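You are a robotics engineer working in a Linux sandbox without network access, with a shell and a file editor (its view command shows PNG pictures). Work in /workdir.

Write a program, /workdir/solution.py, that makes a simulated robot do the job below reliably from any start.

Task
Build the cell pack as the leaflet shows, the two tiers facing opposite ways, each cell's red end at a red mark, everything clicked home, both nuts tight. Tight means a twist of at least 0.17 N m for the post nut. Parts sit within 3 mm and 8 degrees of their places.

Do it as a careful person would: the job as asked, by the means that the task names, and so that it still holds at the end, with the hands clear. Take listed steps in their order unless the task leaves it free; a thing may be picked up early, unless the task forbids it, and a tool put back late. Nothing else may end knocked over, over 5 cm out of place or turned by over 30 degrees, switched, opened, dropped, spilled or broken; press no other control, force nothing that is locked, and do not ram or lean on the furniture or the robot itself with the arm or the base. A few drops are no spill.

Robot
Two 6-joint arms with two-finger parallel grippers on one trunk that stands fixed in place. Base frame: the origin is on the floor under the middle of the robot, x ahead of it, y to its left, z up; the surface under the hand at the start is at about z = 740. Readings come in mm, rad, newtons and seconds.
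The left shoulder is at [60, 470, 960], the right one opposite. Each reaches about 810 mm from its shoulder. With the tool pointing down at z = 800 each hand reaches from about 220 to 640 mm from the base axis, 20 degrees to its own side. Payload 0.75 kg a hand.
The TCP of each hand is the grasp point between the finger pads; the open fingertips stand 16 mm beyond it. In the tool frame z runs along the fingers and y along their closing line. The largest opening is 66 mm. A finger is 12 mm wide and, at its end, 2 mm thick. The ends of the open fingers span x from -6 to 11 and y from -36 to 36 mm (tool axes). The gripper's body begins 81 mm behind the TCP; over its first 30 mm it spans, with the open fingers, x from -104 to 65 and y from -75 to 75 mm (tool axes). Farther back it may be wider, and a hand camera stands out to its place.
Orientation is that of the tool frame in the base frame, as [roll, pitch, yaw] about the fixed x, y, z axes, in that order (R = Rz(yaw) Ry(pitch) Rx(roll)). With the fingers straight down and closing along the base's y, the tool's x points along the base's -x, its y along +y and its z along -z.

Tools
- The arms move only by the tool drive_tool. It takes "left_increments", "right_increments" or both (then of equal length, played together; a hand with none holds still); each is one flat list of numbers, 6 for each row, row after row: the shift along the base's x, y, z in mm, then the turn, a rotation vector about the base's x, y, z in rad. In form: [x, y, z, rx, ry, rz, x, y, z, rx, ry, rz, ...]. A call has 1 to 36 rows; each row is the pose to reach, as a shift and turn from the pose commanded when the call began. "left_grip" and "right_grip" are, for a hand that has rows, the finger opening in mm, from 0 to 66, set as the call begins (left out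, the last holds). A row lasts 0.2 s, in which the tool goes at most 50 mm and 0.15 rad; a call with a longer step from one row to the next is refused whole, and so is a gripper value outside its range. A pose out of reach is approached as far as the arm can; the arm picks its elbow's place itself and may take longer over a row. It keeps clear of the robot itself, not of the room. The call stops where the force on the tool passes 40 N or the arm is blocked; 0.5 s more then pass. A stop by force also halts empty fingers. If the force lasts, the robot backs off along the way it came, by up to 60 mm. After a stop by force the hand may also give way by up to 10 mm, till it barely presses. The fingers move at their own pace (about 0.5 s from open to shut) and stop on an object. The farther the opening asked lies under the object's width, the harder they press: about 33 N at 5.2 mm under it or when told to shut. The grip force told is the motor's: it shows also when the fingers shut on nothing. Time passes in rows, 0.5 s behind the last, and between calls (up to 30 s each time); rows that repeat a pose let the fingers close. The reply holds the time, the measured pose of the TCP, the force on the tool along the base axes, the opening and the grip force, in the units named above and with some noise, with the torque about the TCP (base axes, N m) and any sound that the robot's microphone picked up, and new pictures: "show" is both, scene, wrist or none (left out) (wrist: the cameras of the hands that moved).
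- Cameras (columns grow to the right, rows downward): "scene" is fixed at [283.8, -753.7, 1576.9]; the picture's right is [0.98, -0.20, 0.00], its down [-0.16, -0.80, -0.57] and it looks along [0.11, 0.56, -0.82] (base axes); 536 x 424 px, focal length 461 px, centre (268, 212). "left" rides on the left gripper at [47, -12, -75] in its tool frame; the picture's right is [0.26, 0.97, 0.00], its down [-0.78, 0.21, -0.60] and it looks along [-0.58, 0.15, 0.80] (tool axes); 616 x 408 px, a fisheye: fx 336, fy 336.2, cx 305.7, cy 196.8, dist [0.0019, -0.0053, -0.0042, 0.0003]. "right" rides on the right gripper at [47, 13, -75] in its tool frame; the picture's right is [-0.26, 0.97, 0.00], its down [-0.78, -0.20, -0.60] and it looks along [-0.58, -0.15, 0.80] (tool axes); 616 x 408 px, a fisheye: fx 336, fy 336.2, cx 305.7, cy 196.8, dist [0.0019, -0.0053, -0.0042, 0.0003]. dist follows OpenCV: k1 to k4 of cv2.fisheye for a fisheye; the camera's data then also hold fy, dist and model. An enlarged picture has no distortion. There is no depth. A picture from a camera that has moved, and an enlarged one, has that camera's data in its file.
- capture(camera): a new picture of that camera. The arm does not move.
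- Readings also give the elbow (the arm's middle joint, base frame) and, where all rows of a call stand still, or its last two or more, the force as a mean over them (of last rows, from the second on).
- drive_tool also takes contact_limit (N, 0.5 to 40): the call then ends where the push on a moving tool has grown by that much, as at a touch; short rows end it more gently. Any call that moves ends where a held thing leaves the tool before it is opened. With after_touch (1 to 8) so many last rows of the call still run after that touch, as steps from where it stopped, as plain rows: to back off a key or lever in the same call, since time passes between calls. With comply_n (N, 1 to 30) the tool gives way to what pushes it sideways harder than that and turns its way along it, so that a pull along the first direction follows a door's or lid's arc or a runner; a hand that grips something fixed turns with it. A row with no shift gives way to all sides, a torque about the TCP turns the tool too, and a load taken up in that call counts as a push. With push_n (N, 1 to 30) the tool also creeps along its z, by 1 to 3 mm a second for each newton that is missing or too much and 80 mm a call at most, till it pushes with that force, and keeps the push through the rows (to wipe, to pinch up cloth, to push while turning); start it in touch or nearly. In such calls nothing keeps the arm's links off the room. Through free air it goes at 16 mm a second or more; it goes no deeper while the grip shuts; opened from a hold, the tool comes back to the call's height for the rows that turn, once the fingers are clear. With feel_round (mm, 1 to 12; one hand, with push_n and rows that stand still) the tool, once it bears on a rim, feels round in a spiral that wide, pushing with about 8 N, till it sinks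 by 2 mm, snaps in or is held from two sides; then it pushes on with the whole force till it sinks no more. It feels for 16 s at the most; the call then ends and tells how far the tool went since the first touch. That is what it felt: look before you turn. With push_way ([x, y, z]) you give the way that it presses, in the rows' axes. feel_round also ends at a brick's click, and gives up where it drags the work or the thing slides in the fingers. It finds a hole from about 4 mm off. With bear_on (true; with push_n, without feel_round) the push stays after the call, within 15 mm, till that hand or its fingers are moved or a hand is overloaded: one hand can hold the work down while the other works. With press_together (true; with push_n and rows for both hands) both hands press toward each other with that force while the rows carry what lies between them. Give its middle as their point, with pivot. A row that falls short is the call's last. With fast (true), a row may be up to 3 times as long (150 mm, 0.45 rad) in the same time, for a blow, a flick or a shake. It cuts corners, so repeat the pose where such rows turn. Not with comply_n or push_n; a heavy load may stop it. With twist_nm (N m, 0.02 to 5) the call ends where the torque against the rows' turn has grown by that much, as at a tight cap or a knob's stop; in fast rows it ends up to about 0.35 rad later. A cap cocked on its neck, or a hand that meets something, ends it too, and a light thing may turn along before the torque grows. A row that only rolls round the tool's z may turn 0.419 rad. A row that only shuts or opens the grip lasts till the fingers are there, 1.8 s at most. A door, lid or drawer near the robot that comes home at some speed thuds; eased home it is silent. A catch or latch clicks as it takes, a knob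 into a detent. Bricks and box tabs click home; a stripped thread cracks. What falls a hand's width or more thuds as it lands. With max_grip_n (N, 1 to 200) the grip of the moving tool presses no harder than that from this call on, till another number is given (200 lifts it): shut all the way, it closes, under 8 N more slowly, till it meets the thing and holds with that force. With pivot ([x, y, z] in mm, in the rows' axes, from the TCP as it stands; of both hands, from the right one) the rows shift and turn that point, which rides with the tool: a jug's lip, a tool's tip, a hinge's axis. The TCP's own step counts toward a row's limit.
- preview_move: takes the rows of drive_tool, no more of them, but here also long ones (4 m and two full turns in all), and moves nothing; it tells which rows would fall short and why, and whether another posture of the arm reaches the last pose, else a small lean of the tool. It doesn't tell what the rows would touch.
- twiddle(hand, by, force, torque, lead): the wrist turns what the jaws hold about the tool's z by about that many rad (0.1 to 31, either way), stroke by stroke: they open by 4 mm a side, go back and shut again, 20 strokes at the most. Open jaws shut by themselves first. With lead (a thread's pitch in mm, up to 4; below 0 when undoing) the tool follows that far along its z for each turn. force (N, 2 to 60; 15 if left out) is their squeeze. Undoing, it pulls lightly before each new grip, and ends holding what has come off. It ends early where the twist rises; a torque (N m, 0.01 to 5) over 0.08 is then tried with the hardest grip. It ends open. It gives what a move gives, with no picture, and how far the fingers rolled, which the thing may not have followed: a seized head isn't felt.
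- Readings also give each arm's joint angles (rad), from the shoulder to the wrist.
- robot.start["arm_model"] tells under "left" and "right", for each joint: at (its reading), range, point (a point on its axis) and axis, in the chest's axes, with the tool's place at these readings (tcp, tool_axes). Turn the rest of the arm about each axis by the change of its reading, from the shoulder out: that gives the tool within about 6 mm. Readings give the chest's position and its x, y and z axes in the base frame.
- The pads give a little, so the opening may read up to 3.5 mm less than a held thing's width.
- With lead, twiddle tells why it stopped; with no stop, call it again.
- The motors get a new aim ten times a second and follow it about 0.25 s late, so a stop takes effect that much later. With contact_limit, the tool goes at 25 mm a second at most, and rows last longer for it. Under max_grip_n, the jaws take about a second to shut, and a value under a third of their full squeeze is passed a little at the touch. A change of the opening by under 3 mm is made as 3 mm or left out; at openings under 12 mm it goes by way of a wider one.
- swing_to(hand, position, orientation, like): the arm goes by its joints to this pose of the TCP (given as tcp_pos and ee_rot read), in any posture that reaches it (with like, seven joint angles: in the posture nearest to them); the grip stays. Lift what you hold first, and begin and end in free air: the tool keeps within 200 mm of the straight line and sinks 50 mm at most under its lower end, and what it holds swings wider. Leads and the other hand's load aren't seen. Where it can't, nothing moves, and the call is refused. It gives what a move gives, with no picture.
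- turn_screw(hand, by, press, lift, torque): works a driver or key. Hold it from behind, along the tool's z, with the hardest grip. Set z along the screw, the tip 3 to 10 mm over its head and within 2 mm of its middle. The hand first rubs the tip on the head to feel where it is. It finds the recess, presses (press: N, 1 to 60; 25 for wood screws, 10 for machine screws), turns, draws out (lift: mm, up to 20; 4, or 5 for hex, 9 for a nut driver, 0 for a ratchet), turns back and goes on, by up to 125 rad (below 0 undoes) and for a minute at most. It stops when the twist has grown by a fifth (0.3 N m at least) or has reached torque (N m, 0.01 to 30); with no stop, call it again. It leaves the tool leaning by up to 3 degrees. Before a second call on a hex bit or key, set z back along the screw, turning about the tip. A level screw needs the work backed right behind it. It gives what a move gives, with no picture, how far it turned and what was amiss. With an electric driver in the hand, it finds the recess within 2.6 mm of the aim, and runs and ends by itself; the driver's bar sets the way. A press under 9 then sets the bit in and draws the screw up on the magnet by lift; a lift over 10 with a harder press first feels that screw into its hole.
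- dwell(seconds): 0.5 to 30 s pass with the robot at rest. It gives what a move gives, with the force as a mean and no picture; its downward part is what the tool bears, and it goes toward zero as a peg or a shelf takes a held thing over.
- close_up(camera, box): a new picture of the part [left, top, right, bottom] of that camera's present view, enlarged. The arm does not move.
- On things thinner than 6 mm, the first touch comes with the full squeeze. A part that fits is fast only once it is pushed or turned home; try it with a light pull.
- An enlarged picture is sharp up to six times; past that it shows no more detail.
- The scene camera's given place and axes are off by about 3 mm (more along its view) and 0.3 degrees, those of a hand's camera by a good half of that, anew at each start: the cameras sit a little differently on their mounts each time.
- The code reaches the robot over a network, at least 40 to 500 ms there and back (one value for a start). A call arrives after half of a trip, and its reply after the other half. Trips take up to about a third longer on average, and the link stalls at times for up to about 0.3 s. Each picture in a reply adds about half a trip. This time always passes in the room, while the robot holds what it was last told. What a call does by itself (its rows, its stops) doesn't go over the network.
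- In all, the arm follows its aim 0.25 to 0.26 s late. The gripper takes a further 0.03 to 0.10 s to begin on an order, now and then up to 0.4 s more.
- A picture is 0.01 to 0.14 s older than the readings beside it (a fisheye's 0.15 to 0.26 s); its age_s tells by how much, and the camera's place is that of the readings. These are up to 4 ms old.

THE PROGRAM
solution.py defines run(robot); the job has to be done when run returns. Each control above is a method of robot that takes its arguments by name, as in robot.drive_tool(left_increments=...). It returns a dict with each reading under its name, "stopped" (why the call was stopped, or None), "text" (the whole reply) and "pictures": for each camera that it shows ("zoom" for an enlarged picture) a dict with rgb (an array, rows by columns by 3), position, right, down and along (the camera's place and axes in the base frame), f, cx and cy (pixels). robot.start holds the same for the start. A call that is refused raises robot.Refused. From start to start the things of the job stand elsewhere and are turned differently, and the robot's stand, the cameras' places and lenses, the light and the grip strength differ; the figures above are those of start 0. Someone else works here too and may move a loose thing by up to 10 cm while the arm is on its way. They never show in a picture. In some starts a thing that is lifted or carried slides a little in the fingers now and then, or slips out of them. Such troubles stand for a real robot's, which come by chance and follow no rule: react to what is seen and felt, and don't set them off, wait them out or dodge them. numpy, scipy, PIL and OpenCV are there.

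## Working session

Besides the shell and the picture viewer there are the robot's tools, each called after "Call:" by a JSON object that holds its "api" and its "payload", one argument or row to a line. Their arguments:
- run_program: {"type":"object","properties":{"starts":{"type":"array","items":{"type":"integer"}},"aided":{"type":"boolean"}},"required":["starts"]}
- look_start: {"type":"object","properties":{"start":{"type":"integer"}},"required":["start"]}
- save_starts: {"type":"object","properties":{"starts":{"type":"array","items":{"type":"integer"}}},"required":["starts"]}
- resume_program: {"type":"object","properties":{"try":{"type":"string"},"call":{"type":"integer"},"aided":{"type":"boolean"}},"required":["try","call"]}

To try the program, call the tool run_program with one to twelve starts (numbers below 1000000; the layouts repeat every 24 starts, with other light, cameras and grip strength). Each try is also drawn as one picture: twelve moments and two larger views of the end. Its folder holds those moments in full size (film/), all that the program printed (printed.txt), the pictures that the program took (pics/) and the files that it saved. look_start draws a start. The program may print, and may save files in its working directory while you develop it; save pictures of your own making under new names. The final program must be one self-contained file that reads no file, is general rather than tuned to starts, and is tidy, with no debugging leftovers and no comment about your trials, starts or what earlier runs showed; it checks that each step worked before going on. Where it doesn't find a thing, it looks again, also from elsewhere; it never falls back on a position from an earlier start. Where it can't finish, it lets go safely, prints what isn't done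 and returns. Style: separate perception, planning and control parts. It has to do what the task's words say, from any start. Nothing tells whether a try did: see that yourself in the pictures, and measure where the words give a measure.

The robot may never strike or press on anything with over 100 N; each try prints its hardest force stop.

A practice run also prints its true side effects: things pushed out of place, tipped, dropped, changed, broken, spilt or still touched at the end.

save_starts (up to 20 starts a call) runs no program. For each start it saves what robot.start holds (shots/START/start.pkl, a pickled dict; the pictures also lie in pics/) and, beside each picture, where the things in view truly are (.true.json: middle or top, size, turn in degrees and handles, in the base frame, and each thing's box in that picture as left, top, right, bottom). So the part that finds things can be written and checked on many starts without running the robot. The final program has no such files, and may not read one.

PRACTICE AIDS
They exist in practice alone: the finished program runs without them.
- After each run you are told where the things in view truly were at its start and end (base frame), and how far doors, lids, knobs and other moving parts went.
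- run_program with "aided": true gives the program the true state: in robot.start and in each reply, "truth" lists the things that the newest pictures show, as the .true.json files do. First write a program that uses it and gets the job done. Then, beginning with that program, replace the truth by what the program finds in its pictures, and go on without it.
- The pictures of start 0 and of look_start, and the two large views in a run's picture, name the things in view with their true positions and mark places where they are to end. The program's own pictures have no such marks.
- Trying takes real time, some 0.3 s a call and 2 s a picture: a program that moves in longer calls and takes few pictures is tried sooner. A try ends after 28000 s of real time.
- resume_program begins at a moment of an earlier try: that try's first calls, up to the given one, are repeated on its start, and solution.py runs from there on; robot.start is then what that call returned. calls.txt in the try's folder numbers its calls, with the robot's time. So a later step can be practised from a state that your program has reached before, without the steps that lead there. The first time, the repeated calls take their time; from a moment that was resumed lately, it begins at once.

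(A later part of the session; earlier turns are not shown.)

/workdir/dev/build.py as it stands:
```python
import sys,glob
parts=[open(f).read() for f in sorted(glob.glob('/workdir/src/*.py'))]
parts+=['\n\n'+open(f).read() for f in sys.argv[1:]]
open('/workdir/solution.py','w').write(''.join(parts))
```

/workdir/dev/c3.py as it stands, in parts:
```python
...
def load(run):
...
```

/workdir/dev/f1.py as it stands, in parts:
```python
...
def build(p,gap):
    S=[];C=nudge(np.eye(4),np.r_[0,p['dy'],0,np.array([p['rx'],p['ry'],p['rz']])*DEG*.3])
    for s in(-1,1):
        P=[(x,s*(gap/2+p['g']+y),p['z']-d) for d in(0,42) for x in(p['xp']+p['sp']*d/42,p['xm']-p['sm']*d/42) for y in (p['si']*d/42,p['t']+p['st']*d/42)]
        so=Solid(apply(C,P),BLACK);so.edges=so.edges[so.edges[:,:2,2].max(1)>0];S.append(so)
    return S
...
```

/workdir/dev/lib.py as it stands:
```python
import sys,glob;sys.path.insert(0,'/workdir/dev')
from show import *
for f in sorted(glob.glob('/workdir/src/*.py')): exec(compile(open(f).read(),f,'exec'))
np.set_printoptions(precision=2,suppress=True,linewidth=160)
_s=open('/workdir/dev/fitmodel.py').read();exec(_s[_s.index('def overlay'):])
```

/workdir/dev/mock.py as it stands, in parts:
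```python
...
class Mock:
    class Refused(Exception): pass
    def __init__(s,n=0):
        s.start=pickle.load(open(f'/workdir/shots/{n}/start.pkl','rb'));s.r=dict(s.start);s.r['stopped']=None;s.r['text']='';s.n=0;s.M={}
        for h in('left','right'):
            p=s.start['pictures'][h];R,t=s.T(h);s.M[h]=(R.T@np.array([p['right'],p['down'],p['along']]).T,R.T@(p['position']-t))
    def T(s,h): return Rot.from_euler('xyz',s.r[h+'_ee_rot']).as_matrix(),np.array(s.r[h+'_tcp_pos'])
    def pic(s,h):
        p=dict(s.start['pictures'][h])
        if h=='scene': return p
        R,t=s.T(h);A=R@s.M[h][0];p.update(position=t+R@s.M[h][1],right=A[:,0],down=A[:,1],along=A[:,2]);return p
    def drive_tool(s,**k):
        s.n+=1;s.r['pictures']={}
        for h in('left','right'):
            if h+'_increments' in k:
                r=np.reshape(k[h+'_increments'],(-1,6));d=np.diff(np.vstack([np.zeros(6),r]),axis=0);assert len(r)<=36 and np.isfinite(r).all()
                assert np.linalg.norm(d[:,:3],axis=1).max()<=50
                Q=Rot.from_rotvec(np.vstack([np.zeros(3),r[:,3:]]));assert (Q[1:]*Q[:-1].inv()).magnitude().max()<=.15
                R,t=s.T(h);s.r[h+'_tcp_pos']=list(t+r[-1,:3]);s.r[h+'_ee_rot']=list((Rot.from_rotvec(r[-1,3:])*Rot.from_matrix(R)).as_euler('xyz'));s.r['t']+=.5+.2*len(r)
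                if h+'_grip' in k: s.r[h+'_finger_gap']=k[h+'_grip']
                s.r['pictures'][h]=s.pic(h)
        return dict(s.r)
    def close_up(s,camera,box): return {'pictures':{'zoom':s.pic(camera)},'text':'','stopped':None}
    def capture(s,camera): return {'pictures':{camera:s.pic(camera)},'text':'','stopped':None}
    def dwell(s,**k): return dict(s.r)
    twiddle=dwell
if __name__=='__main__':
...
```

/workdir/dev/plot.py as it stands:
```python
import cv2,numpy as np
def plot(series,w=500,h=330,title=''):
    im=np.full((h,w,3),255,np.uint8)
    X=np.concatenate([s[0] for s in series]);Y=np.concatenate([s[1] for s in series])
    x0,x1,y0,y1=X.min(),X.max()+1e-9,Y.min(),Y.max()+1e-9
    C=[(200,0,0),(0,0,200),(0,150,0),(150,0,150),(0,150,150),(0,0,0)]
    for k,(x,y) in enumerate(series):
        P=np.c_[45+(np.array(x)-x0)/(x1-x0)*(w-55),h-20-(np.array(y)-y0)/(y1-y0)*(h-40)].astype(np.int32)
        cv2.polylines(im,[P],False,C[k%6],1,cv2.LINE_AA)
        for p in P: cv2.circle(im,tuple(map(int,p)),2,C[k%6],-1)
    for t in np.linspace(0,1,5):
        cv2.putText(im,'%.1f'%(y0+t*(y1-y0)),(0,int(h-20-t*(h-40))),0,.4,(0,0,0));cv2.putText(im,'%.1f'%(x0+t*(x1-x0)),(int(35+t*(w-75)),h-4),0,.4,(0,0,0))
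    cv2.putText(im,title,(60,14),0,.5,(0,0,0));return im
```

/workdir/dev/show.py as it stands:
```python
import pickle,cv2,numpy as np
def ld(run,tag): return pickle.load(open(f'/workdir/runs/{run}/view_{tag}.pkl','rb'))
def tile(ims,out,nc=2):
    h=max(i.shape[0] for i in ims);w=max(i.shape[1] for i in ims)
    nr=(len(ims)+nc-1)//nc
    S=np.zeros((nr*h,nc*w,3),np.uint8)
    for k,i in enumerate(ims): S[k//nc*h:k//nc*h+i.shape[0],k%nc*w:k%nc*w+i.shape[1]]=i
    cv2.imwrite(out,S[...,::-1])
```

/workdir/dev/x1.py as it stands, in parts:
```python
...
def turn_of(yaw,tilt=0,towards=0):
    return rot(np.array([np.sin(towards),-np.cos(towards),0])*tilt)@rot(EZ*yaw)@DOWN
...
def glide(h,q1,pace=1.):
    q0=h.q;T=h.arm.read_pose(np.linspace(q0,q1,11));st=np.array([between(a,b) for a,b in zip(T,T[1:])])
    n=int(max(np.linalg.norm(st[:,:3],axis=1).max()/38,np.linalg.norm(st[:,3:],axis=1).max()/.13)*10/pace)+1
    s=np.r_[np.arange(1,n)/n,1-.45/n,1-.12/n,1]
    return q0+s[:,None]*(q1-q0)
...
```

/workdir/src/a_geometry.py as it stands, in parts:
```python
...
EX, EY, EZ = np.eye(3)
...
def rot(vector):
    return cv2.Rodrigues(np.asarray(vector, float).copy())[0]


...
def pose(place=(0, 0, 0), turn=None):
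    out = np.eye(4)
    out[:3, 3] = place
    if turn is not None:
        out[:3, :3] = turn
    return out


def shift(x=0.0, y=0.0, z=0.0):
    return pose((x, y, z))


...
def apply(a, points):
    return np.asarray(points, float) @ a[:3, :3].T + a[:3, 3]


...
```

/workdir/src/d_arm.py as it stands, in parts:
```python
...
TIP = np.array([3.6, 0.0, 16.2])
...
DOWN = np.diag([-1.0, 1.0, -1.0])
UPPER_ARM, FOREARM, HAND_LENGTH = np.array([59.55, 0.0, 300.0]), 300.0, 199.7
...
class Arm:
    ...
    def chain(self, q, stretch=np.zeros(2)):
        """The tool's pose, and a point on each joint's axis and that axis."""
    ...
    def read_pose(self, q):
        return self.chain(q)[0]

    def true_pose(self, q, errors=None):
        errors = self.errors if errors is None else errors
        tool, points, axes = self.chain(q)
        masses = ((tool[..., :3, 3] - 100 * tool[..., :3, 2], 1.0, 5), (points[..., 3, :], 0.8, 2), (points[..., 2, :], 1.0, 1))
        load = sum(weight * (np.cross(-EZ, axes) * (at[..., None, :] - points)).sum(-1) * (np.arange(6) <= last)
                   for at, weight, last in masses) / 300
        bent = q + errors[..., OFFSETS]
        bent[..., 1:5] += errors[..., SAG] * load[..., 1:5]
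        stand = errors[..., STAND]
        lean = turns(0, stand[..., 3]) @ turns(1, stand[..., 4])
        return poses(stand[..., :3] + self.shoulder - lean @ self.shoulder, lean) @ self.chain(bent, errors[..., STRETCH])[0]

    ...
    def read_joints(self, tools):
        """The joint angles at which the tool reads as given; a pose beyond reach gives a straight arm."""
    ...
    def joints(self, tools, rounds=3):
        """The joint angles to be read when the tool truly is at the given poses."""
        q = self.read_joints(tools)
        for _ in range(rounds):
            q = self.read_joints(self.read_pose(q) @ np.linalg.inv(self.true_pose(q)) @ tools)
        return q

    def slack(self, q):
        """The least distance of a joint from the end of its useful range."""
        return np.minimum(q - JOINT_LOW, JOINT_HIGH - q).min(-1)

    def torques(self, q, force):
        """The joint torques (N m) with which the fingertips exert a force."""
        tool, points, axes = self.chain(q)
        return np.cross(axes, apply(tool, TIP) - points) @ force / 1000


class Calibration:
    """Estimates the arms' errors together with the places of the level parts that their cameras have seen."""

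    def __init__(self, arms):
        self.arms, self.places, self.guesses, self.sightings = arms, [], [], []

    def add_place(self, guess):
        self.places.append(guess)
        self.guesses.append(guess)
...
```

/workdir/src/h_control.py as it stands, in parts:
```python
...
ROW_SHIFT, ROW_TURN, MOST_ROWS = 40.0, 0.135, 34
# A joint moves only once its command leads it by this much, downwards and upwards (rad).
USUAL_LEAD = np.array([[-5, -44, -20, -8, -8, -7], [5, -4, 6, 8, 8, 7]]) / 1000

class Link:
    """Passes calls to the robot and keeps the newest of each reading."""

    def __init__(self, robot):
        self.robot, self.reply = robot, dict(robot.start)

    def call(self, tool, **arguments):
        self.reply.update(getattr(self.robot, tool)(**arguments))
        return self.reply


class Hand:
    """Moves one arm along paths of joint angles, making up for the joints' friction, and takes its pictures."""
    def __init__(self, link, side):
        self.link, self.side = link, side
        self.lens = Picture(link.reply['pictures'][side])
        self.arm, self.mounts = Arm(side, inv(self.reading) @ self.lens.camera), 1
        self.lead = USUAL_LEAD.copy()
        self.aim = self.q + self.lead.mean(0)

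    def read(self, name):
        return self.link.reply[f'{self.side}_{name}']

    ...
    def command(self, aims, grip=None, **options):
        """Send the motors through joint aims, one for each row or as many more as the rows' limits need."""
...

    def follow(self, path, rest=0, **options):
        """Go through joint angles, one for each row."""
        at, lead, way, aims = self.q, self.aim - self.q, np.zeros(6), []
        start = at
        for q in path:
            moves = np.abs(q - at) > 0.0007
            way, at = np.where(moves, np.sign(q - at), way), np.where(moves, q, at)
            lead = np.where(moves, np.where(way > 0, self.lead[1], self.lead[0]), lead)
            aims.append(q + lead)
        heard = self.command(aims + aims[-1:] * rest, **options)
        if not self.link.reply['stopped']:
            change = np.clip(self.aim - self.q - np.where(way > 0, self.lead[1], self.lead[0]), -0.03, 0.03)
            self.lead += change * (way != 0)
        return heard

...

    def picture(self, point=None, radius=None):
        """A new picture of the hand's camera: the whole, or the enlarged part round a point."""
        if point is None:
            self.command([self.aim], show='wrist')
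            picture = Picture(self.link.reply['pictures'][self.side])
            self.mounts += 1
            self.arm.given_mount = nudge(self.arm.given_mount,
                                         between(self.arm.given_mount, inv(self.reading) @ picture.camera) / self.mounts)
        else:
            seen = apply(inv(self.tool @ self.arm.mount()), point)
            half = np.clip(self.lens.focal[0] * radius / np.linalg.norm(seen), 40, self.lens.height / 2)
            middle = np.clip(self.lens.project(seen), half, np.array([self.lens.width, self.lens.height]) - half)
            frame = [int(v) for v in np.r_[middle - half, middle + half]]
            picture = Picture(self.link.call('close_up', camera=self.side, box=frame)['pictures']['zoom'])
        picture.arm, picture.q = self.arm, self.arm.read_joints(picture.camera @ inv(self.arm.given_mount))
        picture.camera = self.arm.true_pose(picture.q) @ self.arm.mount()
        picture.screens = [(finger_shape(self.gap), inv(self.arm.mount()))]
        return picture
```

Call:
{"api": "run_program", "payload": {
  "starts": [0,16]
}}

```text
start 0: the program ran to its end; ended at 331 s after 204 calls; force stops 1, the hardest at 47 N; side effects: none; picture: runs/012_start0/film.png
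truly, at the start (base frame, mm): pack base middle [520.0, -122.0, 782.0], turned -91.0 degrees; upper cell holder middle [527.0, 148.0, 761.0], turned 89.0 degrees; fuse deck middle [519.0, -392.0, 767.0], turned -91.0 degrees; lithium cell middle [333.0, 23.0, 759.0], turned 10.0 degrees; lithium cell middle [442.0, 91.0, 759.0], turned 15.0 degrees; lithium cell middle [377.0, 131.0, 759.0], turned 89.0 degrees; lithium cell middle [266.0, 127.0, 749.0], turned 0.0 degrees; lithium cell middle [334.0, 272.0, 759.0], turned 149.0 degrees; lithium cell middle [427.0, 278.0, 759.0], turned -144.0 degrees; lithium cell middle [308.0, -295.0, 759.0], turned -87.0 degrees; lithium cell middle [370.0, -332.0, 759.0], turned -91.0 degrees; lithium cell middle [255.0, -393.0, 749.0], turned 32.0 degrees; lithium cell middle [369.0, -408.0, 759.0], turned -91.0 degrees; lithium cell middle [441.0, -463.0, 759.0], turned 166.0 degrees; lithium cell middle [291.0, -506.0, 749.0], turned 177.0 degrees; post nut middle [401.0, -210.0, 758.0], turned 174.0 degrees
truly, at the end (base frame, mm): pack base middle [520.0, -122.0, 782.0], turned -91.0 degrees; upper cell holder middle [527.0, 148.0, 761.0], turned 89.0 degrees; fuse deck middle [519.0, -391.0, 767.0], turned -91.0 degrees; lithium cell middle [333.0, 23.0, 759.0], turned 10.0 degrees; lithium cell middle [442.0, 91.0, 759.0], turned 15.0 degrees; lithium cell middle [377.0, 131.0, 759.0], turned 89.0 degrees; lithium cell middle [266.0, 127.0, 749.0], turned 0.0 degrees; lithium cell middle [334.0, 272.0, 759.0], turned 149.0 degrees; lithium cell middle [427.0, 278.0, 759.0], turned -144.0 degrees; lithium cell middle [308.0, -295.0, 759.0], turned -87.0 degrees; lithium cell middle [370.0, -332.0, 759.0], turned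 -91.0 degrees; lithium cell middle [255.0, -393.0, 749.0], turned 32.0 degrees; lithium cell middle [369.0, -408.0, 759.0], turned -91.0 degrees; lithium cell middle [441.0, -463.0, 759.0], turned 166.0 degrees; lithium cell middle [291.0, -506.0, 749.0], turned 177.0 degrees; post nut middle [401.0, -210.0, 758.0], turned 174.0 degrees

start 16: the program ran to its end; ended at 371 s after 207 calls; force stops 1, the hardest at 48 N; side effects: none; picture: runs/012_start16/film.png
truly, at the start (base frame, mm): pack base middle [579.0, -161.0, 782.0], turned -91.0 degrees; upper cell holder middle [585.0, 109.0, 761.0], turned 89.0 degrees; fuse deck middle [579.0, -431.0, 767.0], turned -91.0 degrees; lithium cell middle [434.0, 16.0, 759.0], turned -91.0 degrees; lithium cell middle [434.0, 54.0, 759.0], turned -91.0 degrees; lithium cell middle [435.0, 92.0, 759.0], turned 89.0 degrees; lithium cell middle [358.0, 174.0, 749.0], turned -168.0 degrees; lithium cell middle [497.0, 234.0, 759.0], turned -43.0 degrees; lithium cell middle [366.0, 257.0, 749.0], turned 90.0 degrees; lithium cell middle [430.0, -334.0, 759.0], turned 89.0 degrees; lithium cell middle [429.0, -372.0, 759.0], turned -91.0 degrees; lithium cell middle [429.0, -410.0, 759.0], turned -91.0 degrees; lithium cell middle [428.0, -448.0, 759.0], turned -91.0 degrees; lithium cell middle [501.0, -513.0, 759.0], turned -165.0 degrees; lithium cell middle [335.0, -518.0, 749.0], turned -10.0 degrees; post nut middle [336.0, -211.0, 748.0], turned 45.0 degrees
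truly, at the end (base frame, mm): pack base middle [579.0, -161.0, 782.0], turned -91.0 degrees; upper cell holder middle [585.0, 109.0, 761.0], turned 89.0 degrees; fuse deck middle [579.0, -431.0, 767.0], turned -91.0 degrees; lithium cell middle [434.0, 16.0, 759.0], turned -91.0 degrees; lithium cell middle [434.0, 54.0, 759.0], turned -91.0 degrees; lithium cell middle [435.0, 92.0, 759.0], turned 89.0 degrees; lithium cell middle [358.0, 174.0, 749.0], turned -168.0 degrees; lithium cell middle [497.0, 234.0, 759.0], turned -43.0 degrees; lithium cell middle [366.0, 257.0, 749.0], turned 90.0 degrees; lithium cell middle [430.0, -334.0, 759.0], turned 89.0 degrees; lithium cell middle [429.0, -372.0, 759.0], turned -91.0 degrees; lithium cell middle [429.0, -410.0, 759.0], turned -91.0 degrees; lithium cell middle [428.0, -448.0, 759.0], turned -91.0 degrees; lithium cell middle [501.0, -513.0, 759.0], turned -165.0 degrees; lithium cell middle [335.0, -518.0, 749.0], turned -10.0 degrees; post nut middle [336.0, -211.0, 748.0], turned 45.0 degrees
```

```bash
cd /workdir; cut -c1-170 runs/012_start0/log.txt | sed 's/  */ /g'; echo; grep -v -e servo -e '^F' runs/012_start16/log.txt | sed 's/  */ /g' | tail -12 ; grep  servo runs/012_start16/log.txt | cut -c1-36 | paste - - -
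```

```text
fingers 0.88 [0.08 0.92 1.09]
found base 0.19 [ 547. -123. 750.]
found holder 0.25 [538. 144. 750.]
left holder m 0.32 share 0.72 181 innov [-4.05 2.94 5.46 0.06 1.09 -0.28]
left holder m 0.32 share 0.73 411 innov [ -5.4 9.46 -13.17 1.57 -1.8 0.67]
left holder m 0.38 share 0.85 304 innov [-1.44 -2.13 1.64 -0.46 -1.36 0.02]
left holder m 0.23 share 0.80 248 innov [-2.28 0.55 -1.4 0.38 0.13 0.07]
left holder m 0.45 share 0.95 567 innov [-0. -0.14 0.06 0.1 -0.12 0.04]
left base m 0.35 share 0.73 191 innov [-26.67 -6.26 0.47 -1.36 1.78 -2.95]
left holder m 0.18 share 0.91 212 innov [-0.24 0.21 0.3 0.04 -0.48 0.16]
left base m 0.35 share 0.91 368 innov [-3.21 2.98 2.41 0.08 -0.14 1.16]
left holder m -0.02 share 0.50 13 innov [-24.17 24.62 -0.02 -0.29 0.05 -2.82]
left base m 0.27 share 0.94 294 innov [-1.68 0.63 2.2 0.28 0.01 0.53]
servo [0.93 4.87 5.35 3.97 3.67] lead [[-8, -52, -14, -5, -12, -7], [2, -12, 12, 11, 4, 7]]
servo [3.23 4.53 2.37 4.9 3.94] lead [[-7, -50, -16, -3, -15, -10], [3, -10, 10, 13, 1, 4]]
servo [2.7 3.87 9.76 7.37 7.42] lead [[-7, -50, -18, -3, 0, 4], [3, -10, 8, 13, 16, 18]]
servo [2.36 3.57 7.2 6.3 7.5 ] lead [[-7, -51, -25, 1, -14, -5], [3, -11, 1, 17, 2, 9]]
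servo [6.09 5.47 5.44 4.99 6.54] lead [[-8, -57, -19, -2, -10, -4], [2, -17, 7, 14, 6, 10]]
servo [1.3 3.24 4.32 4.57 3.7 ] lead [[-7, -53, -19, -6, -8, -7], [3, -13, 7, 10, 8, 7]]
servo [4.33 6.67 7.63 8.6 7.96] lead [[-11, -37, -16, 5, -6, -22], [-1, 3, 10, 21, 10, -8]]
servo [4.03 3.6 8.36 9.82 9.23] lead [[-8, -37, -13, 6, -12, -16], [2, 3, 13, 22, 4, -2]]
servo [5.8 7.63 7.92 7.97 7.18] lead [[-8, -46, -20, 7, -6, -19], [2, -6, 6, 23, 10, -5]]
servo [9.33 7.86 8.49 8.64 8.32] lead [[-17, -35, -16, -8, -10, -15], [-7, 5, 10, 8, 6, -1]]
servo [ 8.68 8.61 9.67 10.14 8.85] lead [[-15, -38, -16, -7, -7, -22], [-5, 2, 10, 9, 9, -8]]
servo [8.24 8.97 7.73 8.68 7.62] lead [[-12, -40, -12, -8, -6, -15], [-2, 0, 14, 8, 10, -1]]
fingers 0.92 [ 0.2 1.46 -0.32]
found deck 0.14 [ 505. -396. 758.]
right base m 0.39 share 0.86 281 innov [-6.3 -6.12 -6.95 -0.86 2.6 0.21]
right deck m 0.30 share 0.90 344 innov [22.23 6.16 -1. 0.49 -0.09 -0.36]
right deck m 0.64 share 0.96 226 innov [-1.7 1.56 -1.74 0.54 0.4 0.23]
right deck m 0.65 share 0.97 261 innov [ 1.48 1.05 1.69 -0.02 -0.05 0.13]
right deck m 0.35 share 0.92 367 innov [ 0.55 -0.4 -0.62 -0.16 -0.18 -0.1 ]
right base m 0.30 share 0.94 510 innov [-0.27 0.84 3.72 -0.08 0.06 -0.03]
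right base m 0.30 share 0.93 517 innov [-0.48 0.16 0.37 -0.18 0.13 -0.21]
right deck m 0.04 share 0.11 8 innov [10.87 20.19 -0.45 0.05 0.17 0.27]
right base m 0.28 share 0.94 302 innov [0.1 1.24 1.19 0.25 0.27 0.12]
servo [3.6 2.73 3.49 4.12 5.9 ] lead [[-9, -66, -6, -12, -28, -13], [1, -26, 20, 4, -12, 1]]
servo [6.77 5.77 6.88 5.76 5.75] lead [[-12, -60, -10, -12, -16, -18], [-2, -20, 16, 4, 0, -4]]
servo [6.71 7.14 8.6 5.85 5.35] lead [[-7, -60, -17, -15, -11, -14], [3, -20, 9, 1, 5, 0]]
servo [4.1 3.81 1.64 1.41 3.64] lead [[-1, -65, 3, -17, -28, -2], [9, -25, 29, -1, -12, 12]]
servo [2.19 2.2 3.34 4.48 4.36] lead [[-6, -65, 10, -15, -33, -10], [4, -25, 36, 1, -17, 4]]
servo [6.17 4.28 4.9 7.4 7.76] lead [[-10, -63, -2, -13, -21, -9], [0, -23, 24, 3, -5, 5]]
servo [4.88 4.21 5.21 6.11 6.93] lead [[-16, -41, -24, 9, -1, -21], [-6, -1, 2, 25, 15, -7]]
servo [4.23 3.6 4.8 3.53 3.66] lead [[-17, -44, -24, 3, 11, -23], [-7, -4, 2, 19, 27, -9]]
servo [4.44 4.27 4.97 4.74 4.43] lead [[-14, -42, -25, 2, 11, -29], [-4, -2, 1, 18, 27, -15]]
servo [8.96 8.5 7.5 8.34 8.29] lead [[-9, -40, -11, 12, -7, -18], [1, 0, 15, 28, 9, -4]]
servo [7.43 7.07 7.43 7.18 8.05] lead [[-8, -47, -12, 14, -2, -18], [2, -7, 14, 30, 14, -4]]
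servo [7.48 6.95 5.69 8.23 8.83] lead [[-17, -40, -18, 14, 3, -22], [-7, 0, 8, 30, 19, -8]]
base [ 524.71 -120.91 750. ] -0.67
holder [527.11 149.43 750. ] 179.40
deck [ 523.09 -390.41 758. ] -0.61
misses [ 0.56 0.59 1.05 1.2 1.57 1.66 1.77 1.85 2.16 2.28 2.84 2.9 3.75 4.58 4.58 6.26 7.27 12.93 86.09]
[ 0.45 -0.34 -0.12 -0.95 0.22 0.72 0.24 0.71 0.03 -0.29 0.44 0.62 0.15 -0.23 0.24 0.66 -0.67 -0.64 0.66 -1.01 0.46 -0.67 -0.35]
[ 0.54 -0.3 -0.03 -1. -0.93 0.96 0.18 0.6 0.01 -0.34 -0.07 0.19 -0.12 0.21 0.08 -1.08 -0.31 -1.39 0.31 0.47 -0.34 0.97 0.48]
tq [ 0. 0.47 0.24 -0.01 -0.01 -0. ]
F 0 f [-9.03, -1.76, 2.95] tq [0.02, 0.28, -0.03] off [ 5.04 1.37 0.51 -0.37 -1.01 0.89] e [ -2.6 -20.61 1.49 9.81 -6.89 -19.05] None
F 2 f [-9.0, -1.93, 8.65] tq [0.01, -0.19, -0.06] off [ 5.35 0.97 -0.08 -0.43 -1.01 1.18] e [ -2.12 -10.8 8.87 9.93 -7.82 -14.27] None
F 4 f [-0.32, -0.1, 14.96] tq [0.01, 0.36, -0.04] off [ 5.26 0.98 -0.27 -0.55 -1.01 1.41] e [ -3. 0.66 14.71 11.22 -8.91 -12.5 ] None
F 6 f [-2.82, -0.91, 21.37] tq [-0.04, 0.38, 0.04] off [ 5.37 0.9 -0.46 -0.66 -1.01 1.47] e [ -3.59 11.66 21.44 12.47 -10.34 -13.44] None
F 9 f [2.56, 0.29, 29.32] tq [-0.17, 0.42, -0.01] off [ 5.37 1.11 -0.85 -0.66 -1.06 1.59] e [ -4.07 28.98 29.5 10.9 -9.96 -11.98] None
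F 12 f [4.39, 0.05, 37.49] tq [-0.03, -0.17, -0.02] off [ 5.25 1.4 -0.16 -0.55 -1.11 1.7 ] e [ -7.31 -39.43 12.21 17.78 2.2 -11.72] stopped in row 3 (right hand):

right deck m 0.02 share 0.12 55 innov [23.24 -3.76 1.28 0.58 -0.34 2.94]
right base m 0.41 share 0.94 531 innov [-1.51 -1.1 -4.99 -0.45 0.29 -0.1 ]
right deck m 0.01 share 0.09 18 innov [-1.15 22.93 -1.24 -0.14 0.29 -2.27]
right base m 0.41 share 0.96 299 innov [-0.08 0.32 -0.05 0.14 -0.14 0.12]
right deck m 0.03 share 0.05 21 innov [ 7.37 24.39 0.05 -0.87 -0.26 2.44]
base [ 586.35 -155.86 750. ] -0.27
holder [586.8 114.19 750. ] 179.82
deck [ 535. -330. 758.] 0.00
misses [ 0.12 0.45 0.46 0.49 0.6 0.65 0.78 1.22 1.58 1.7 1.78 2.77 2.94 4.37 6.17 7.17 8.13 69.69]
[ 0.4 -0.1 -0.37 -0.27 0.41 -0.06 0.14 0.76 0.22 0. 0.07 0.31 0.09 -0.38 -0.01 0.68 -0.91 -1.01 -1.44 0.38 0.34 0.38 0.68]
[ 0.15 0.17 -0.03 0.24 -1.18 -0.27 -0.07 0.3 -0.4 -0.22 0.34 -0.12 -0.08 0.35 -0.53 -0.25 -0.32 0.29 -1.72 -1.13 0.16 -0.38 0.05]
tq [ 0. 0.48 0.24 -0. -0.01 0. ]
servo [3.28 4.95 4.31 4.16 4.15] lea	servo [4.8  5.52 4.59 5.04 6.18] lea	servo [5.09 6.1  5.99 7.36 5.71] lea
servo [1.7  1.5  2.92 3.41 4.2 ] lea	servo [4.82 3.25 2.6  5.09 4.88] lea	servo [1.53 1.74 6.31 1.84 2.98] lea
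servo [5.22 2.98 1.55 0.68 0.92] lea	servo [3.45 6.51 5.2  4.2  4.14] lea	servo [1.94 2.36 3.42 4.84 6.47] lea
servo [5.09 6.67 5.52 6.39 7.73] lea	servo [6.6  6.31 7.16 6.2  5.12] lea	servo [6.24 7.28 6.59 6.53 6.44] lea
servo [3.54 4.28 6.3  5.62 3.19] lea	servo [7.33 5.7  3.34 1.2  4.39] lea	servo [ 5.54 10.85 10.24  7.12  8.69
servo [2.03 2.79 4.4  4.35 1.41] lea	servo [4.57 6.85 6.4  5.05 4.7 ] lea	servo [5.96 3.63 0.7  2.66 6.04] lea
servo [4.98 7.26 7.69 6.45 8.87] lea	servo [11.12 12.69  9.33  9.41 10.88	servo [5.02 3.67 4.71 4.15 3.5 ] lea
servo [7.27 7.04 5.22 4.86 3.41] lea	servo [1.7  2.6  1.45 2.51 4.85] lea	servo [5.04 5.17 4.5  5.38 5.45] lea
```

```bash
cd /workdir; cat > /tmp/a.py <<'E'
exec(open('/workdir/dev/lib.py').read())
LOG,SAVE,E,P=pickle.load(open('runs/012_start0/x1.pkl','rb'))
L=[l for l in LOG if l[0]=='left']
i0=[i for i,l in enumerate(L) if l[1]=='approach']
for k in (i0[0],i0[7]):
  for i in range(k,k+6):
    a,b=L[i-1],L[i];print(b[1][:3],'%.1f'%(b[2]-a[2]),'dA',((b[3]-a[3])*1e3).round().astype(int),'dq',((b[4]-a[4])*1e3).round().astype(int),'e',((b[3]-b[4])*1e3).round().astype(int),b[6])
E
python3 /tmp/a.py
```

```text
app 1.8 dA [  1  64  63  12 -80 -28] dq [ -1  23  64  13 -82 -33] e [ -2 -14   0   5  -3  -5] [-3.3, 3.0, 2.0]
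set 1.2 dA [ 10   0 -27 -17  19  19] dq [  4   2 -21  -7  23  13] e [  4 -15  -6  -5  -7   1] [-10.4, 11.8, -1.0]
set 1.2 dA [-12 -40  46  22 -36 -22] dq [ -4  -3  40  12 -39 -18] e [ -4 -52  -1   6  -4  -4] [12.3, -13.4, -3.0]
set 1.2 dA [ 12  41 -46 -21  35  23] dq [  6   4 -38 -17  32  14] e [  2 -15  -9   2   0   5] [-10.0, 11.8, -0.4]
set 1.3 dA [-14 -43  44  28 -28 -19] dq [ -7  -6  36  28 -26 -10] e [ -5 -52  -2   2  -3  -4] [11.9, -12.8, -1.6]
set 1.2 dA [ 13  43 -45 -32  30  19] dq [  6   4 -32 -26  23   7] e [  2 -12 -14  -5   4   7] [-10.2, 10.2, -0.5]
app 1.6 dA [ 23  -9  52  29 -22   1] dq [ 10  -7  35  31 -12   1] e [  2 -39   1   4   0  -8] [8.6, -5.7, -2.5]
set 1.2 dA [  3  -1 -35 -33  23   0] dq [  3  -3 -16 -31  12  -3] e [  2 -37 -18   1  11  -5] [-0.7, -0.5, -8.2]
set 1.2 dA [  0  42  33  29 -22   0] dq [  3  16  17  25 -14   2] e [ -1 -11  -2   5   3  -6] [1.0, -1.2, 4.5]
set 1.2 dA [-10 -54 -36 -28  24   2] dq [ -8 -25 -29 -26  28  -3] e [ -3 -41  -9   2  -1  -2] [0.5, 1.2, -7.2]
set 1.2 dA [ 15  50  45  29 -36   4] dq [ 10  16  42  26 -42   4] e [ 2 -6 -6  6  6 -2] [1.3, -1.1, 5.4]
set 1.2 dA [-15 -46 -49 -28  38   0] dq [ -5 -14 -42 -29  40   9] e [ -8 -37 -13   6   4 -11] [0.3, 0.5, -7.9]
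```

```bash
cd /workdir; cat > /tmp/a.py <<'E'
exec(open('/workdir/dev/lib.py').read())
for run in ('012_start0','012_start16'):
  LOG,SAVE,E,P=pickle.load(open(f'runs/{run}/x1.pkl','rb'))
  for s in ('left','right'):
    L=[l for l in LOG if l[0]==s];i0=[i for i,l in enumerate(L) if l[1]=='approach']
    for g in (i0[:6],i0[6:]):
        I=[i for k in g for i in range(k+1,k+6)]
        dq=np.array([L[i][4]-L[i-1][4] for i in I])*1e3;e=np.array([L[i][3]-L[i][4] for i in I])*1e3
        print(run[4:],s[0],' | '.join('%3.0f±%.1f %3.0f±%.1f'%(e[dq[:,j]<-3,j].mean(),e[dq[:,j]<-3,j].std(),e[dq[:,j]>3,j].mean(),e[dq[:,j]>3,j].std()) for j in range(6)))
from plot import plot
ims=[]
L=[l for l in LOG if l[0]=='left'];i0=[i for i,l in enumerate(L) if l[1]=='approach'];I=[i for k in i0[6:] for i in range(k+1,k+6)]
dq=np.array([L[i][4]-L[i-1][4] for i in I])*1e3;e=np.array([L[i][3]-L[i][4] for i in I])*1e3
for j in range(6): o=np.argsort(dq[:,j]);ims.append(plot([(dq[o,j],e[o,j])],420,260,f'j{j} e vs dq'))
tile(ims,'v/a.png',3)
E
python3 /tmp/a.py 2>/dev/null
```

```text
start0 l  -4±1.0   3±1.2 | -51±2.3 -14±2.7 | -13±4.5   1±4.9 |  -2±2.5   3±1.4 |  -5±3.2   1±4.1 |  -1±2.9   3±3.6
start0 l  -8±3.0  -3±3.0 | -40±2.9 -10±3.1 | -13±3.2  -1±4.0 |   2±2.3   7±1.5 |   3±3.5   7±3.3 | -12±3.3  -4±3.3
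start0 r  -2±1.3   2±2.3 | -62±3.7 -24±2.8 |   3±4.9  18±5.7 |  -4±2.3   1±2.8 | -16±4.8 -11±4.4 |  -2±4.0   3±3.7
start0 r -10±1.7  -6±1.9 | -43±2.5 -15±2.7 | -14±3.1   3±2.4 |  14±1.9  19±2.8 |  10±2.5  15±4.2 | -19±2.8 -15±3.5
start16 l  -2±1.4   3±1.8 | -51±2.0 -12±1.7 | -12±4.8   6±4.4 |  -0±2.5   4±2.7 |  -9±4.9  -1±3.6 |  -3±2.6   4±3.7
start16 l  -3±2.0   2±2.7 | -39±2.8  -6±1.9 | -13±3.7   4±2.9 |   1±2.3   7±1.9 |  -2±2.8   5±4.5 |  -6±3.6   0±5.7
start16 r   1±1.4   7±1.1 | -64±1.6 -24±1.2 |   2±4.4  17±4.2 | -17±1.4 -12±2.2 | -13±4.1  -5±3.4 |   8±3.5  12±3.2
start16 r  -7±1.9  -2±2.3 | -49±4.5 -18±2.7 | -11±3.7   4±4.1 |  10±2.8  15±2.0 |   0±3.8  11±2.6 | -17±5.0 -11±3.2
```

View /workdir/v/a.png

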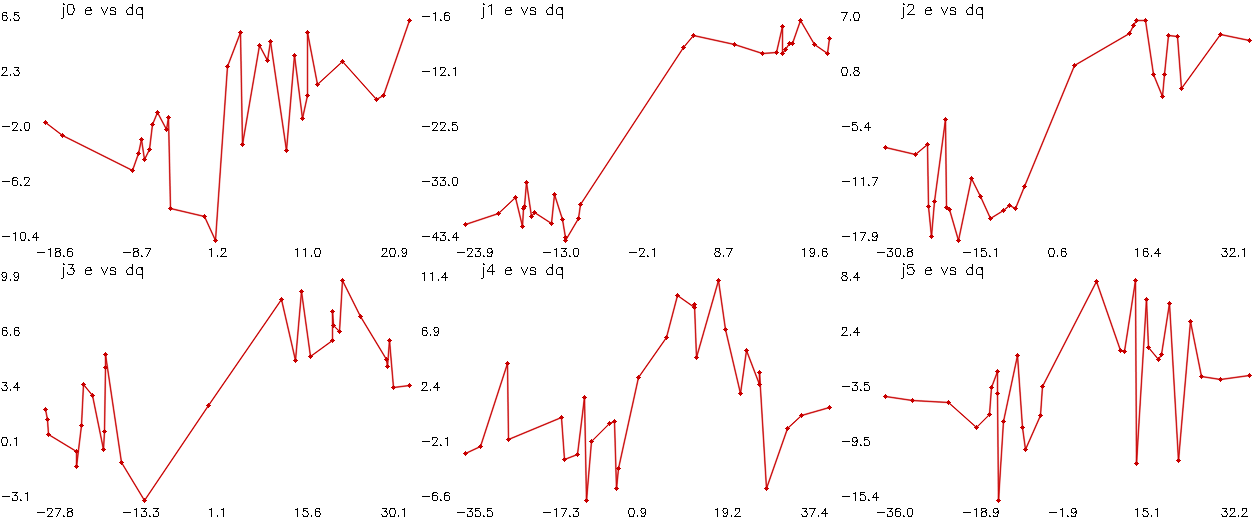

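```bash
cd /workdir; cat > dev/x2.py <<'E'
import pickle
def run(robot):
    link=Link(robot);H={s:Hand(link,s) for s in('left','right')};LOG=[]
    def swing(h,T):
        q=h.arm.read_joints(T);sg=np.array([-1,1,1,-1,1,-1]) if h.side=='left' else 1
        link.call('swing_to',hand=h.side,position=T[:3,3].tolist(),orientation=Rotation.from_matrix(T[:3,:3]).as_euler('xyz').tolist(),like=np.insert(q*sg,2,0).tolist());h.aim=q
    swing(H['left'],pose((330,480,980),DOWN));h=H['right'];swing(h,pose((470,-90,890),rot(-EY*.35)@DOWN));a0=h.aim.copy()
    def go(aims,tag):
        h.command(aims);LOG.append((tag,link.reply['t'],h.aim.copy(),h.q,np.delete(h.read('joint angles'),2),h.read('force'),h.read('wrist_torque')))
    for k in range(4): go([a0],'null')
    for j,(st,n) in enumerate(((2,5),(5,7),(3,6),(2,5),(2,5),(2,5))):
        for k in list(range(1,n+1))+list(range(n-1,-n-1,-1))+[0]: go([a0+np.eye(6)[j]*k*st/1000],f'j{j}')
    pickle.dump(LOG,open('x2.pkl','wb'))
E
python3 dev/build.py dev/x2.py
```

```text
(no output)
```

Call:
{"api": "run_program", "payload": {
  "starts": [0]
}}

```text
start 0: the program ran to its end; ended at 114 s after 111 calls; force stops 0; side effects: none; picture: runs/013_start0/film.png
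truly, at the start (base frame, mm): pack base middle [520.0, -122.0, 782.0], turned -91.0 degrees; upper cell holder middle [527.0, 148.0, 761.0], turned 89.0 degrees; fuse deck middle [519.0, -392.0, 767.0], turned -91.0 degrees; lithium cell middle [333.0, 23.0, 759.0], turned 10.0 degrees; lithium cell middle [442.0, 91.0, 759.0], turned 15.0 degrees; lithium cell middle [377.0, 131.0, 759.0], turned 89.0 degrees; lithium cell middle [266.0, 127.0, 749.0], turned 0.0 degrees; lithium cell middle [334.0, 272.0, 759.0], turned 149.0 degrees; lithium cell middle [427.0, 278.0, 759.0], turned -144.0 degrees; lithium cell middle [308.0, -295.0, 759.0], turned -87.0 degrees; lithium cell middle [370.0, -332.0, 759.0], turned -91.0 degrees; lithium cell middle [255.0, -393.0, 749.0], turned 32.0 degrees; lithium cell middle [369.0, -408.0, 759.0], turned -91.0 degrees; lithium cell middle [441.0, -463.0, 759.0], turned 166.0 degrees; lithium cell middle [291.0, -506.0, 749.0], turned 177.0 degrees; post nut middle [401.0, -210.0, 758.0], turned 174.0 degrees
truly, at the end (base frame, mm): pack base middle [520.0, -122.0, 782.0], turned -91.0 degrees; upper cell holder middle [527.0, 148.0, 761.0], turned 89.0 degrees; fuse deck middle [519.0, -392.0, 767.0], turned -91.0 degrees; lithium cell middle [333.0, 23.0, 759.0], turned 10.0 degrees; lithium cell middle [442.0, 91.0, 759.0], turned 15.0 degrees; lithium cell middle [377.0, 131.0, 759.0], turned 89.0 degrees; lithium cell middle [266.0, 127.0, 749.0], turned 0.0 degrees; lithium cell middle [334.0, 272.0, 759.0], turned 149.0 degrees; lithium cell middle [427.0, 278.0, 759.0], turned -144.0 degrees; lithium cell middle [308.0, -295.0, 759.0], turned -87.0 degrees; lithium cell middle [370.0, -332.0, 759.0], turned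 -91.0 degrees; lithium cell middle [255.0, -393.0, 749.0], turned 32.0 degrees; lithium cell middle [369.0, -408.0, 759.0], turned -91.0 degrees; lithium cell middle [441.0, -463.0, 759.0], turned 166.0 degrees; lithium cell middle [291.0, -506.0, 749.0], turned 177.0 degrees; post nut middle [401.0, -210.0, 758.0], turned 174.0 degrees
```

```bash
cd /workdir; cat > /tmp/a.py <<'E'
exec(open('/workdir/dev/lib.py').read())
from plot import plot
L=pickle.load(open('runs/013_start0/x2.pkl','rb'));a0=L[0][2]
A=np.array([l[2]-a0 for l in L])*1e3;Q=np.array([l[3]-a0 for l in L])*1e3;J=np.array([l[4]-a0 for l in L])*1e3;n=np.arange(len(L))
tile([plot([(n,A[:,j]),(n,Q[:,j]),(n,J[:,j])],760,280,f'j{j} red aim, blue pose-derived, green joint reading') for j in range(6)],'v/a.png',2)
E
python3 /tmp/a.py
```

```text
(no output)
```

View /workdir/v/a.png

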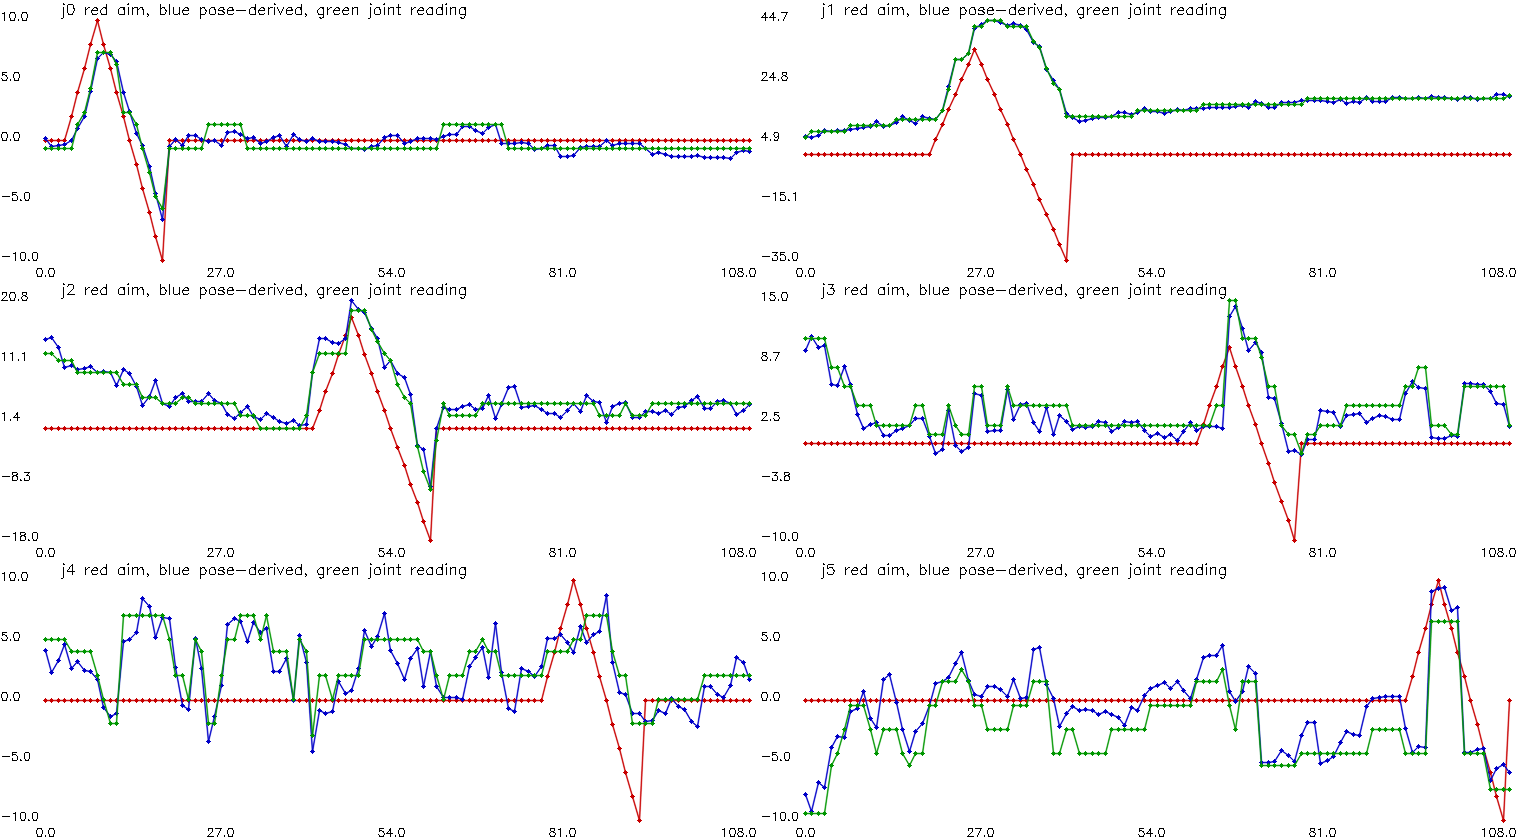

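```bash
cd /workdir
python3 - <<'E'
s=open('src/d_arm.py').read()
i=s.index('    def true_pose');j=s.index('        bent = q +')
s=s[:i]+'''    def loads(self, q):
        """How hard gravity turns each joint, in units of the hand's weight at a forearm's length."""
        tool, points, axes = self.chain(q)
        masses = ((tool[..., :3, 3] - 100 * tool[..., :3, 2], 1.0, 5), (points[..., 3, :], 0.8, 2), (points[..., 2, :], 1.0, 1))
        levers = np.cross(-EZ, axes)
        return sum(weight * (levers * (at[..., None, :] - points)).sum(-1) * (np.arange(6) <= last)
                   for at, weight, last in masses) / FOREARM

    def true_pose(self, q, errors=None):
        errors = self.errors if errors is None else errors
'''+s[j:].replace("load[..., 1:5]","self.loads(q)[..., 1:5]")
i=s.index('    def torques');j=s.index('class Calibration')
s=s[:i]+'''    def rates(self, q, points):
        """How points that ride with the tool move with each joint: points by joints by 3, in mm for each rad."""
        tool, origins, axes = self.chain(q)
        return np.cross(axes, apply(tool, points)[:, None] - origins)


'''+s[j:]
open('src/d_arm.py','w').write(s)
s=open('src/h_control.py').read()
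i=s.index('# A joint moves only');j=s.index('class Link')
s=s[:i]+'''# How far a joint's aim leads it (rad): for each unit of its load, while it slides, and at most while it sticks.
DROOP = np.array([0, -6.2, -2, -4, -4, 0]) / 1000
SLIDING = np.array([2.5, 17, 6, 2, 2, 2]) / 1000
STICKING = np.array([3.5, 19, 8, 6, 5.5, 7]) / 1000
STIFFNESS = np.array([240, 240, 230, 40, 40, 40])


'''+s[j:]
s=s.replace('''        self.lead = USUAL_LEAD.copy()
        self.aim = self.q + self.lead.mean(0)
''','''        self.aim, self.aim_known = self.balance(self.q), False
''').replace("self.aim = self.q + self.lead.mean(0)","self.aim, self.aim_known = self.balance(self.q), False")
i=s.index('    def follow');j=s.index('    def picture')
s=s[:i]+'''    def balance(self, q):
        """The aim at which the motors just bear the arm's weight."""
        return q + DROOP * self.arm.loads(q)

    def anchor(self):
        """Make the motors' aim known again, by a swing on the spot."""
        if not self.aim_known:
            self.aim, self.aim_known = self.balance(self.q), True
            tool, signs = self.arm.read_pose(self.aim), np.where([1, 0, 0, 1, 0, 1], -self.arm.sign, 1)
            self.link.call('swing_to', hand=self.side, position=tool[:3, 3].tolist(), like=np.insert(self.aim * signs, 2, 0).tolist(),
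                           orientation=Rotation.from_matrix(tool[:3, :3]).as_euler('xyz').tolist())

    def follow(self, path, rest=0, **options):
        """Go through joint angles, one for each row."""
        at, way, aims = self.q, np.zeros(6), []
        for q in path:
            moves = np.abs(q - at) > 0.001
            way, at = np.where(moves, np.sign(q - at), way), np.where(moves, q, at)
            aims.append(self.balance(q) + way * SLIDING)
        self.way = way
        return self.command(aims + aims[-1:] * rest, **options)

    def creep(self, goal, points, share=0.75, rows=2):
        """Lean on the joints, too gently for them to jump, so that points on the tool drift towards a goal pose's."""
        q = self.q
        miss = (apply(goal, points) - apply(self.tool, points)) * [1, 1, 0.3]
        rates = self.arm.rates(q, points) * [1, 1, 0.3]
        wanted = np.einsum('pjk,pk->j', rates, miss) / np.maximum(np.sqrt((rates ** 2).sum((0, 2)) * len(points)), 60)
        self.command([self.balance(q) + share * STICKING * np.clip(wanted / 0.3, -1, 1)] * rows)

'''+s[j:]
open('src/h_control.py','w').write(s)
s=open('dev/x1.py').read()
open('dev/xlib.py','w').write(s[:s.index('def run')])
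E
cat > dev/x3.py <<'E'
def run(robot):
    link=Link(robot);H={s:Hand(link,s) for s in('left','right')};LOG=[];out=open('log.txt','w');np.set_printoptions(precision=1,suppress=True,linewidth=160)
    PARK={s:H[s].arm.joints(pose((330,H[s].arm.sign*480,980),DOWN)) for s in H}
    for s,h in H.items(): h.follow(glide(h,PARK[s]));h.anchor()
    rng=np.random.default_rng(1)
    for s,h in H.items():
        log=lambda tag:LOG.append((s,tag,link.reply['t'],h.aim.copy(),h.q,h.way.copy(),h.arm.loads(h.q)))
        for k in range(12):
            while 1:
                T=pose((rng.uniform(300,500),h.arm.sign*rng.uniform(-20,400),870),turn_of(rng.uniform(-1.5,1.5),rng.uniform(0,.6),rng.uniform(-1.5,1.5)))
                if h.arm.slack(h.arm.joints(shift(z=25)@T))>.1: break
            h.follow(glide(h,h.arm.joints(shift(z=25)@T)));log('transit')
            h.follow(h.arm.joints(np.array([shift(z=z)@T for z in(19,13,8,4,1.5,0)])));log('down');e=[];ez=[]
            share=(.6,.8,1.)[k%3]
            for it in range(8):
                d=apply(h.tool,TIP)-apply(T,TIP);e.append(np.hypot(*d[:2]));ez.append(d[2]);h.creep(T,TIP[None],share);log('creep')
            out.write(f'{s[0]} {share} {np.array(e)} z {ez[0]:.1f} {ez[-1]:.1f}\n')
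        h.follow(glide(h,PARK[s]))
    pickle.dump(LOG,open('x3.pkl','wb'));out.close()
E
python3 dev/build.py dev/xlib.py dev/x3.py; python3 dev/mock.py 2>&1 | tail -1; sed -i 's/    twiddle=dwell/    twiddle=swing_to=dwell/' dev/mock.py;  python3 dev/mock.py
```

```text
AttributeError: 'Mock' object has no attribute 'swing_to'
mock ok 244 296.8
```

Call:
{"api": "run_program", "payload": {
  "starts": [7]
}}

```text
start 7: the program ran to its end; ended at 361 s after 246 calls; force stops 0; side effects: none; picture: runs/014_start7/film.png
truly, at the start (base frame, mm): pack base middle [562.0, -100.0, 782.0], turned -90.0 degrees; upper cell holder middle [565.0, 170.0, 761.0], turned 90.0 degrees; fuse deck middle [565.0, -370.0, 767.0], turned -90.0 degrees; lithium cell middle [335.0, 58.0, 755.0], turned 102.0 degrees; lithium cell middle [433.0, 134.0, 760.0], turned 69.0 degrees; lithium cell middle [334.0, 143.0, 755.0], turned 95.0 degrees; lithium cell middle [415.0, 189.0, 759.0], turned -90.0 degrees; lithium cell middle [415.0, 227.0, 759.0], turned 90.0 degrees; lithium cell middle [452.0, 292.0, 759.0], turned -171.0 degrees; lithium cell middle [415.0, -275.0, 759.0], turned 90.0 degrees; lithium cell middle [415.0, -313.0, 759.0], turned -90.0 degrees; lithium cell middle [333.0, -309.0, 755.0], turned 74.0 degrees; lithium cell middle [330.0, -397.0, 749.0], turned 176.0 degrees; lithium cell middle [425.0, -435.0, 759.0], turned 173.0 degrees; lithium cell middle [405.0, -589.0, 749.0], turned -116.0 degrees; post nut middle [449.0, -120.0, 758.0], turned 130.0 degrees
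truly, at the end (base frame, mm): pack base middle [562.0, -100.0, 782.0], turned -90.0 degrees; upper cell holder middle [565.0, 170.0, 761.0], turned 90.0 degrees; fuse deck middle [565.0, -370.0, 767.0], turned -90.0 degrees; lithium cell middle [335.0, 58.0, 755.0], turned 102.0 degrees; lithium cell middle [433.0, 134.0, 760.0], turned 69.0 degrees; lithium cell middle [334.0, 143.0, 755.0], turned 95.0 degrees; lithium cell middle [415.0, 189.0, 759.0], turned -90.0 degrees; lithium cell middle [415.0, 227.0, 759.0], turned 90.0 degrees; lithium cell middle [452.0, 292.0, 759.0], turned -171.0 degrees; lithium cell middle [415.0, -275.0, 759.0], turned 90.0 degrees; lithium cell middle [415.0, -313.0, 759.0], turned -90.0 degrees; lithium cell middle [333.0, -309.0, 755.0], turned 74.0 degrees; lithium cell middle [330.0, -397.0, 749.0], turned 176.0 degrees; lithium cell middle [425.0, -435.0, 759.0], turned 173.0 degrees; lithium cell middle [405.0, -589.0, 749.0], turned -116.0 degrees; post nut middle [449.0, -120.0, 758.0], turned 130.0 degrees
```

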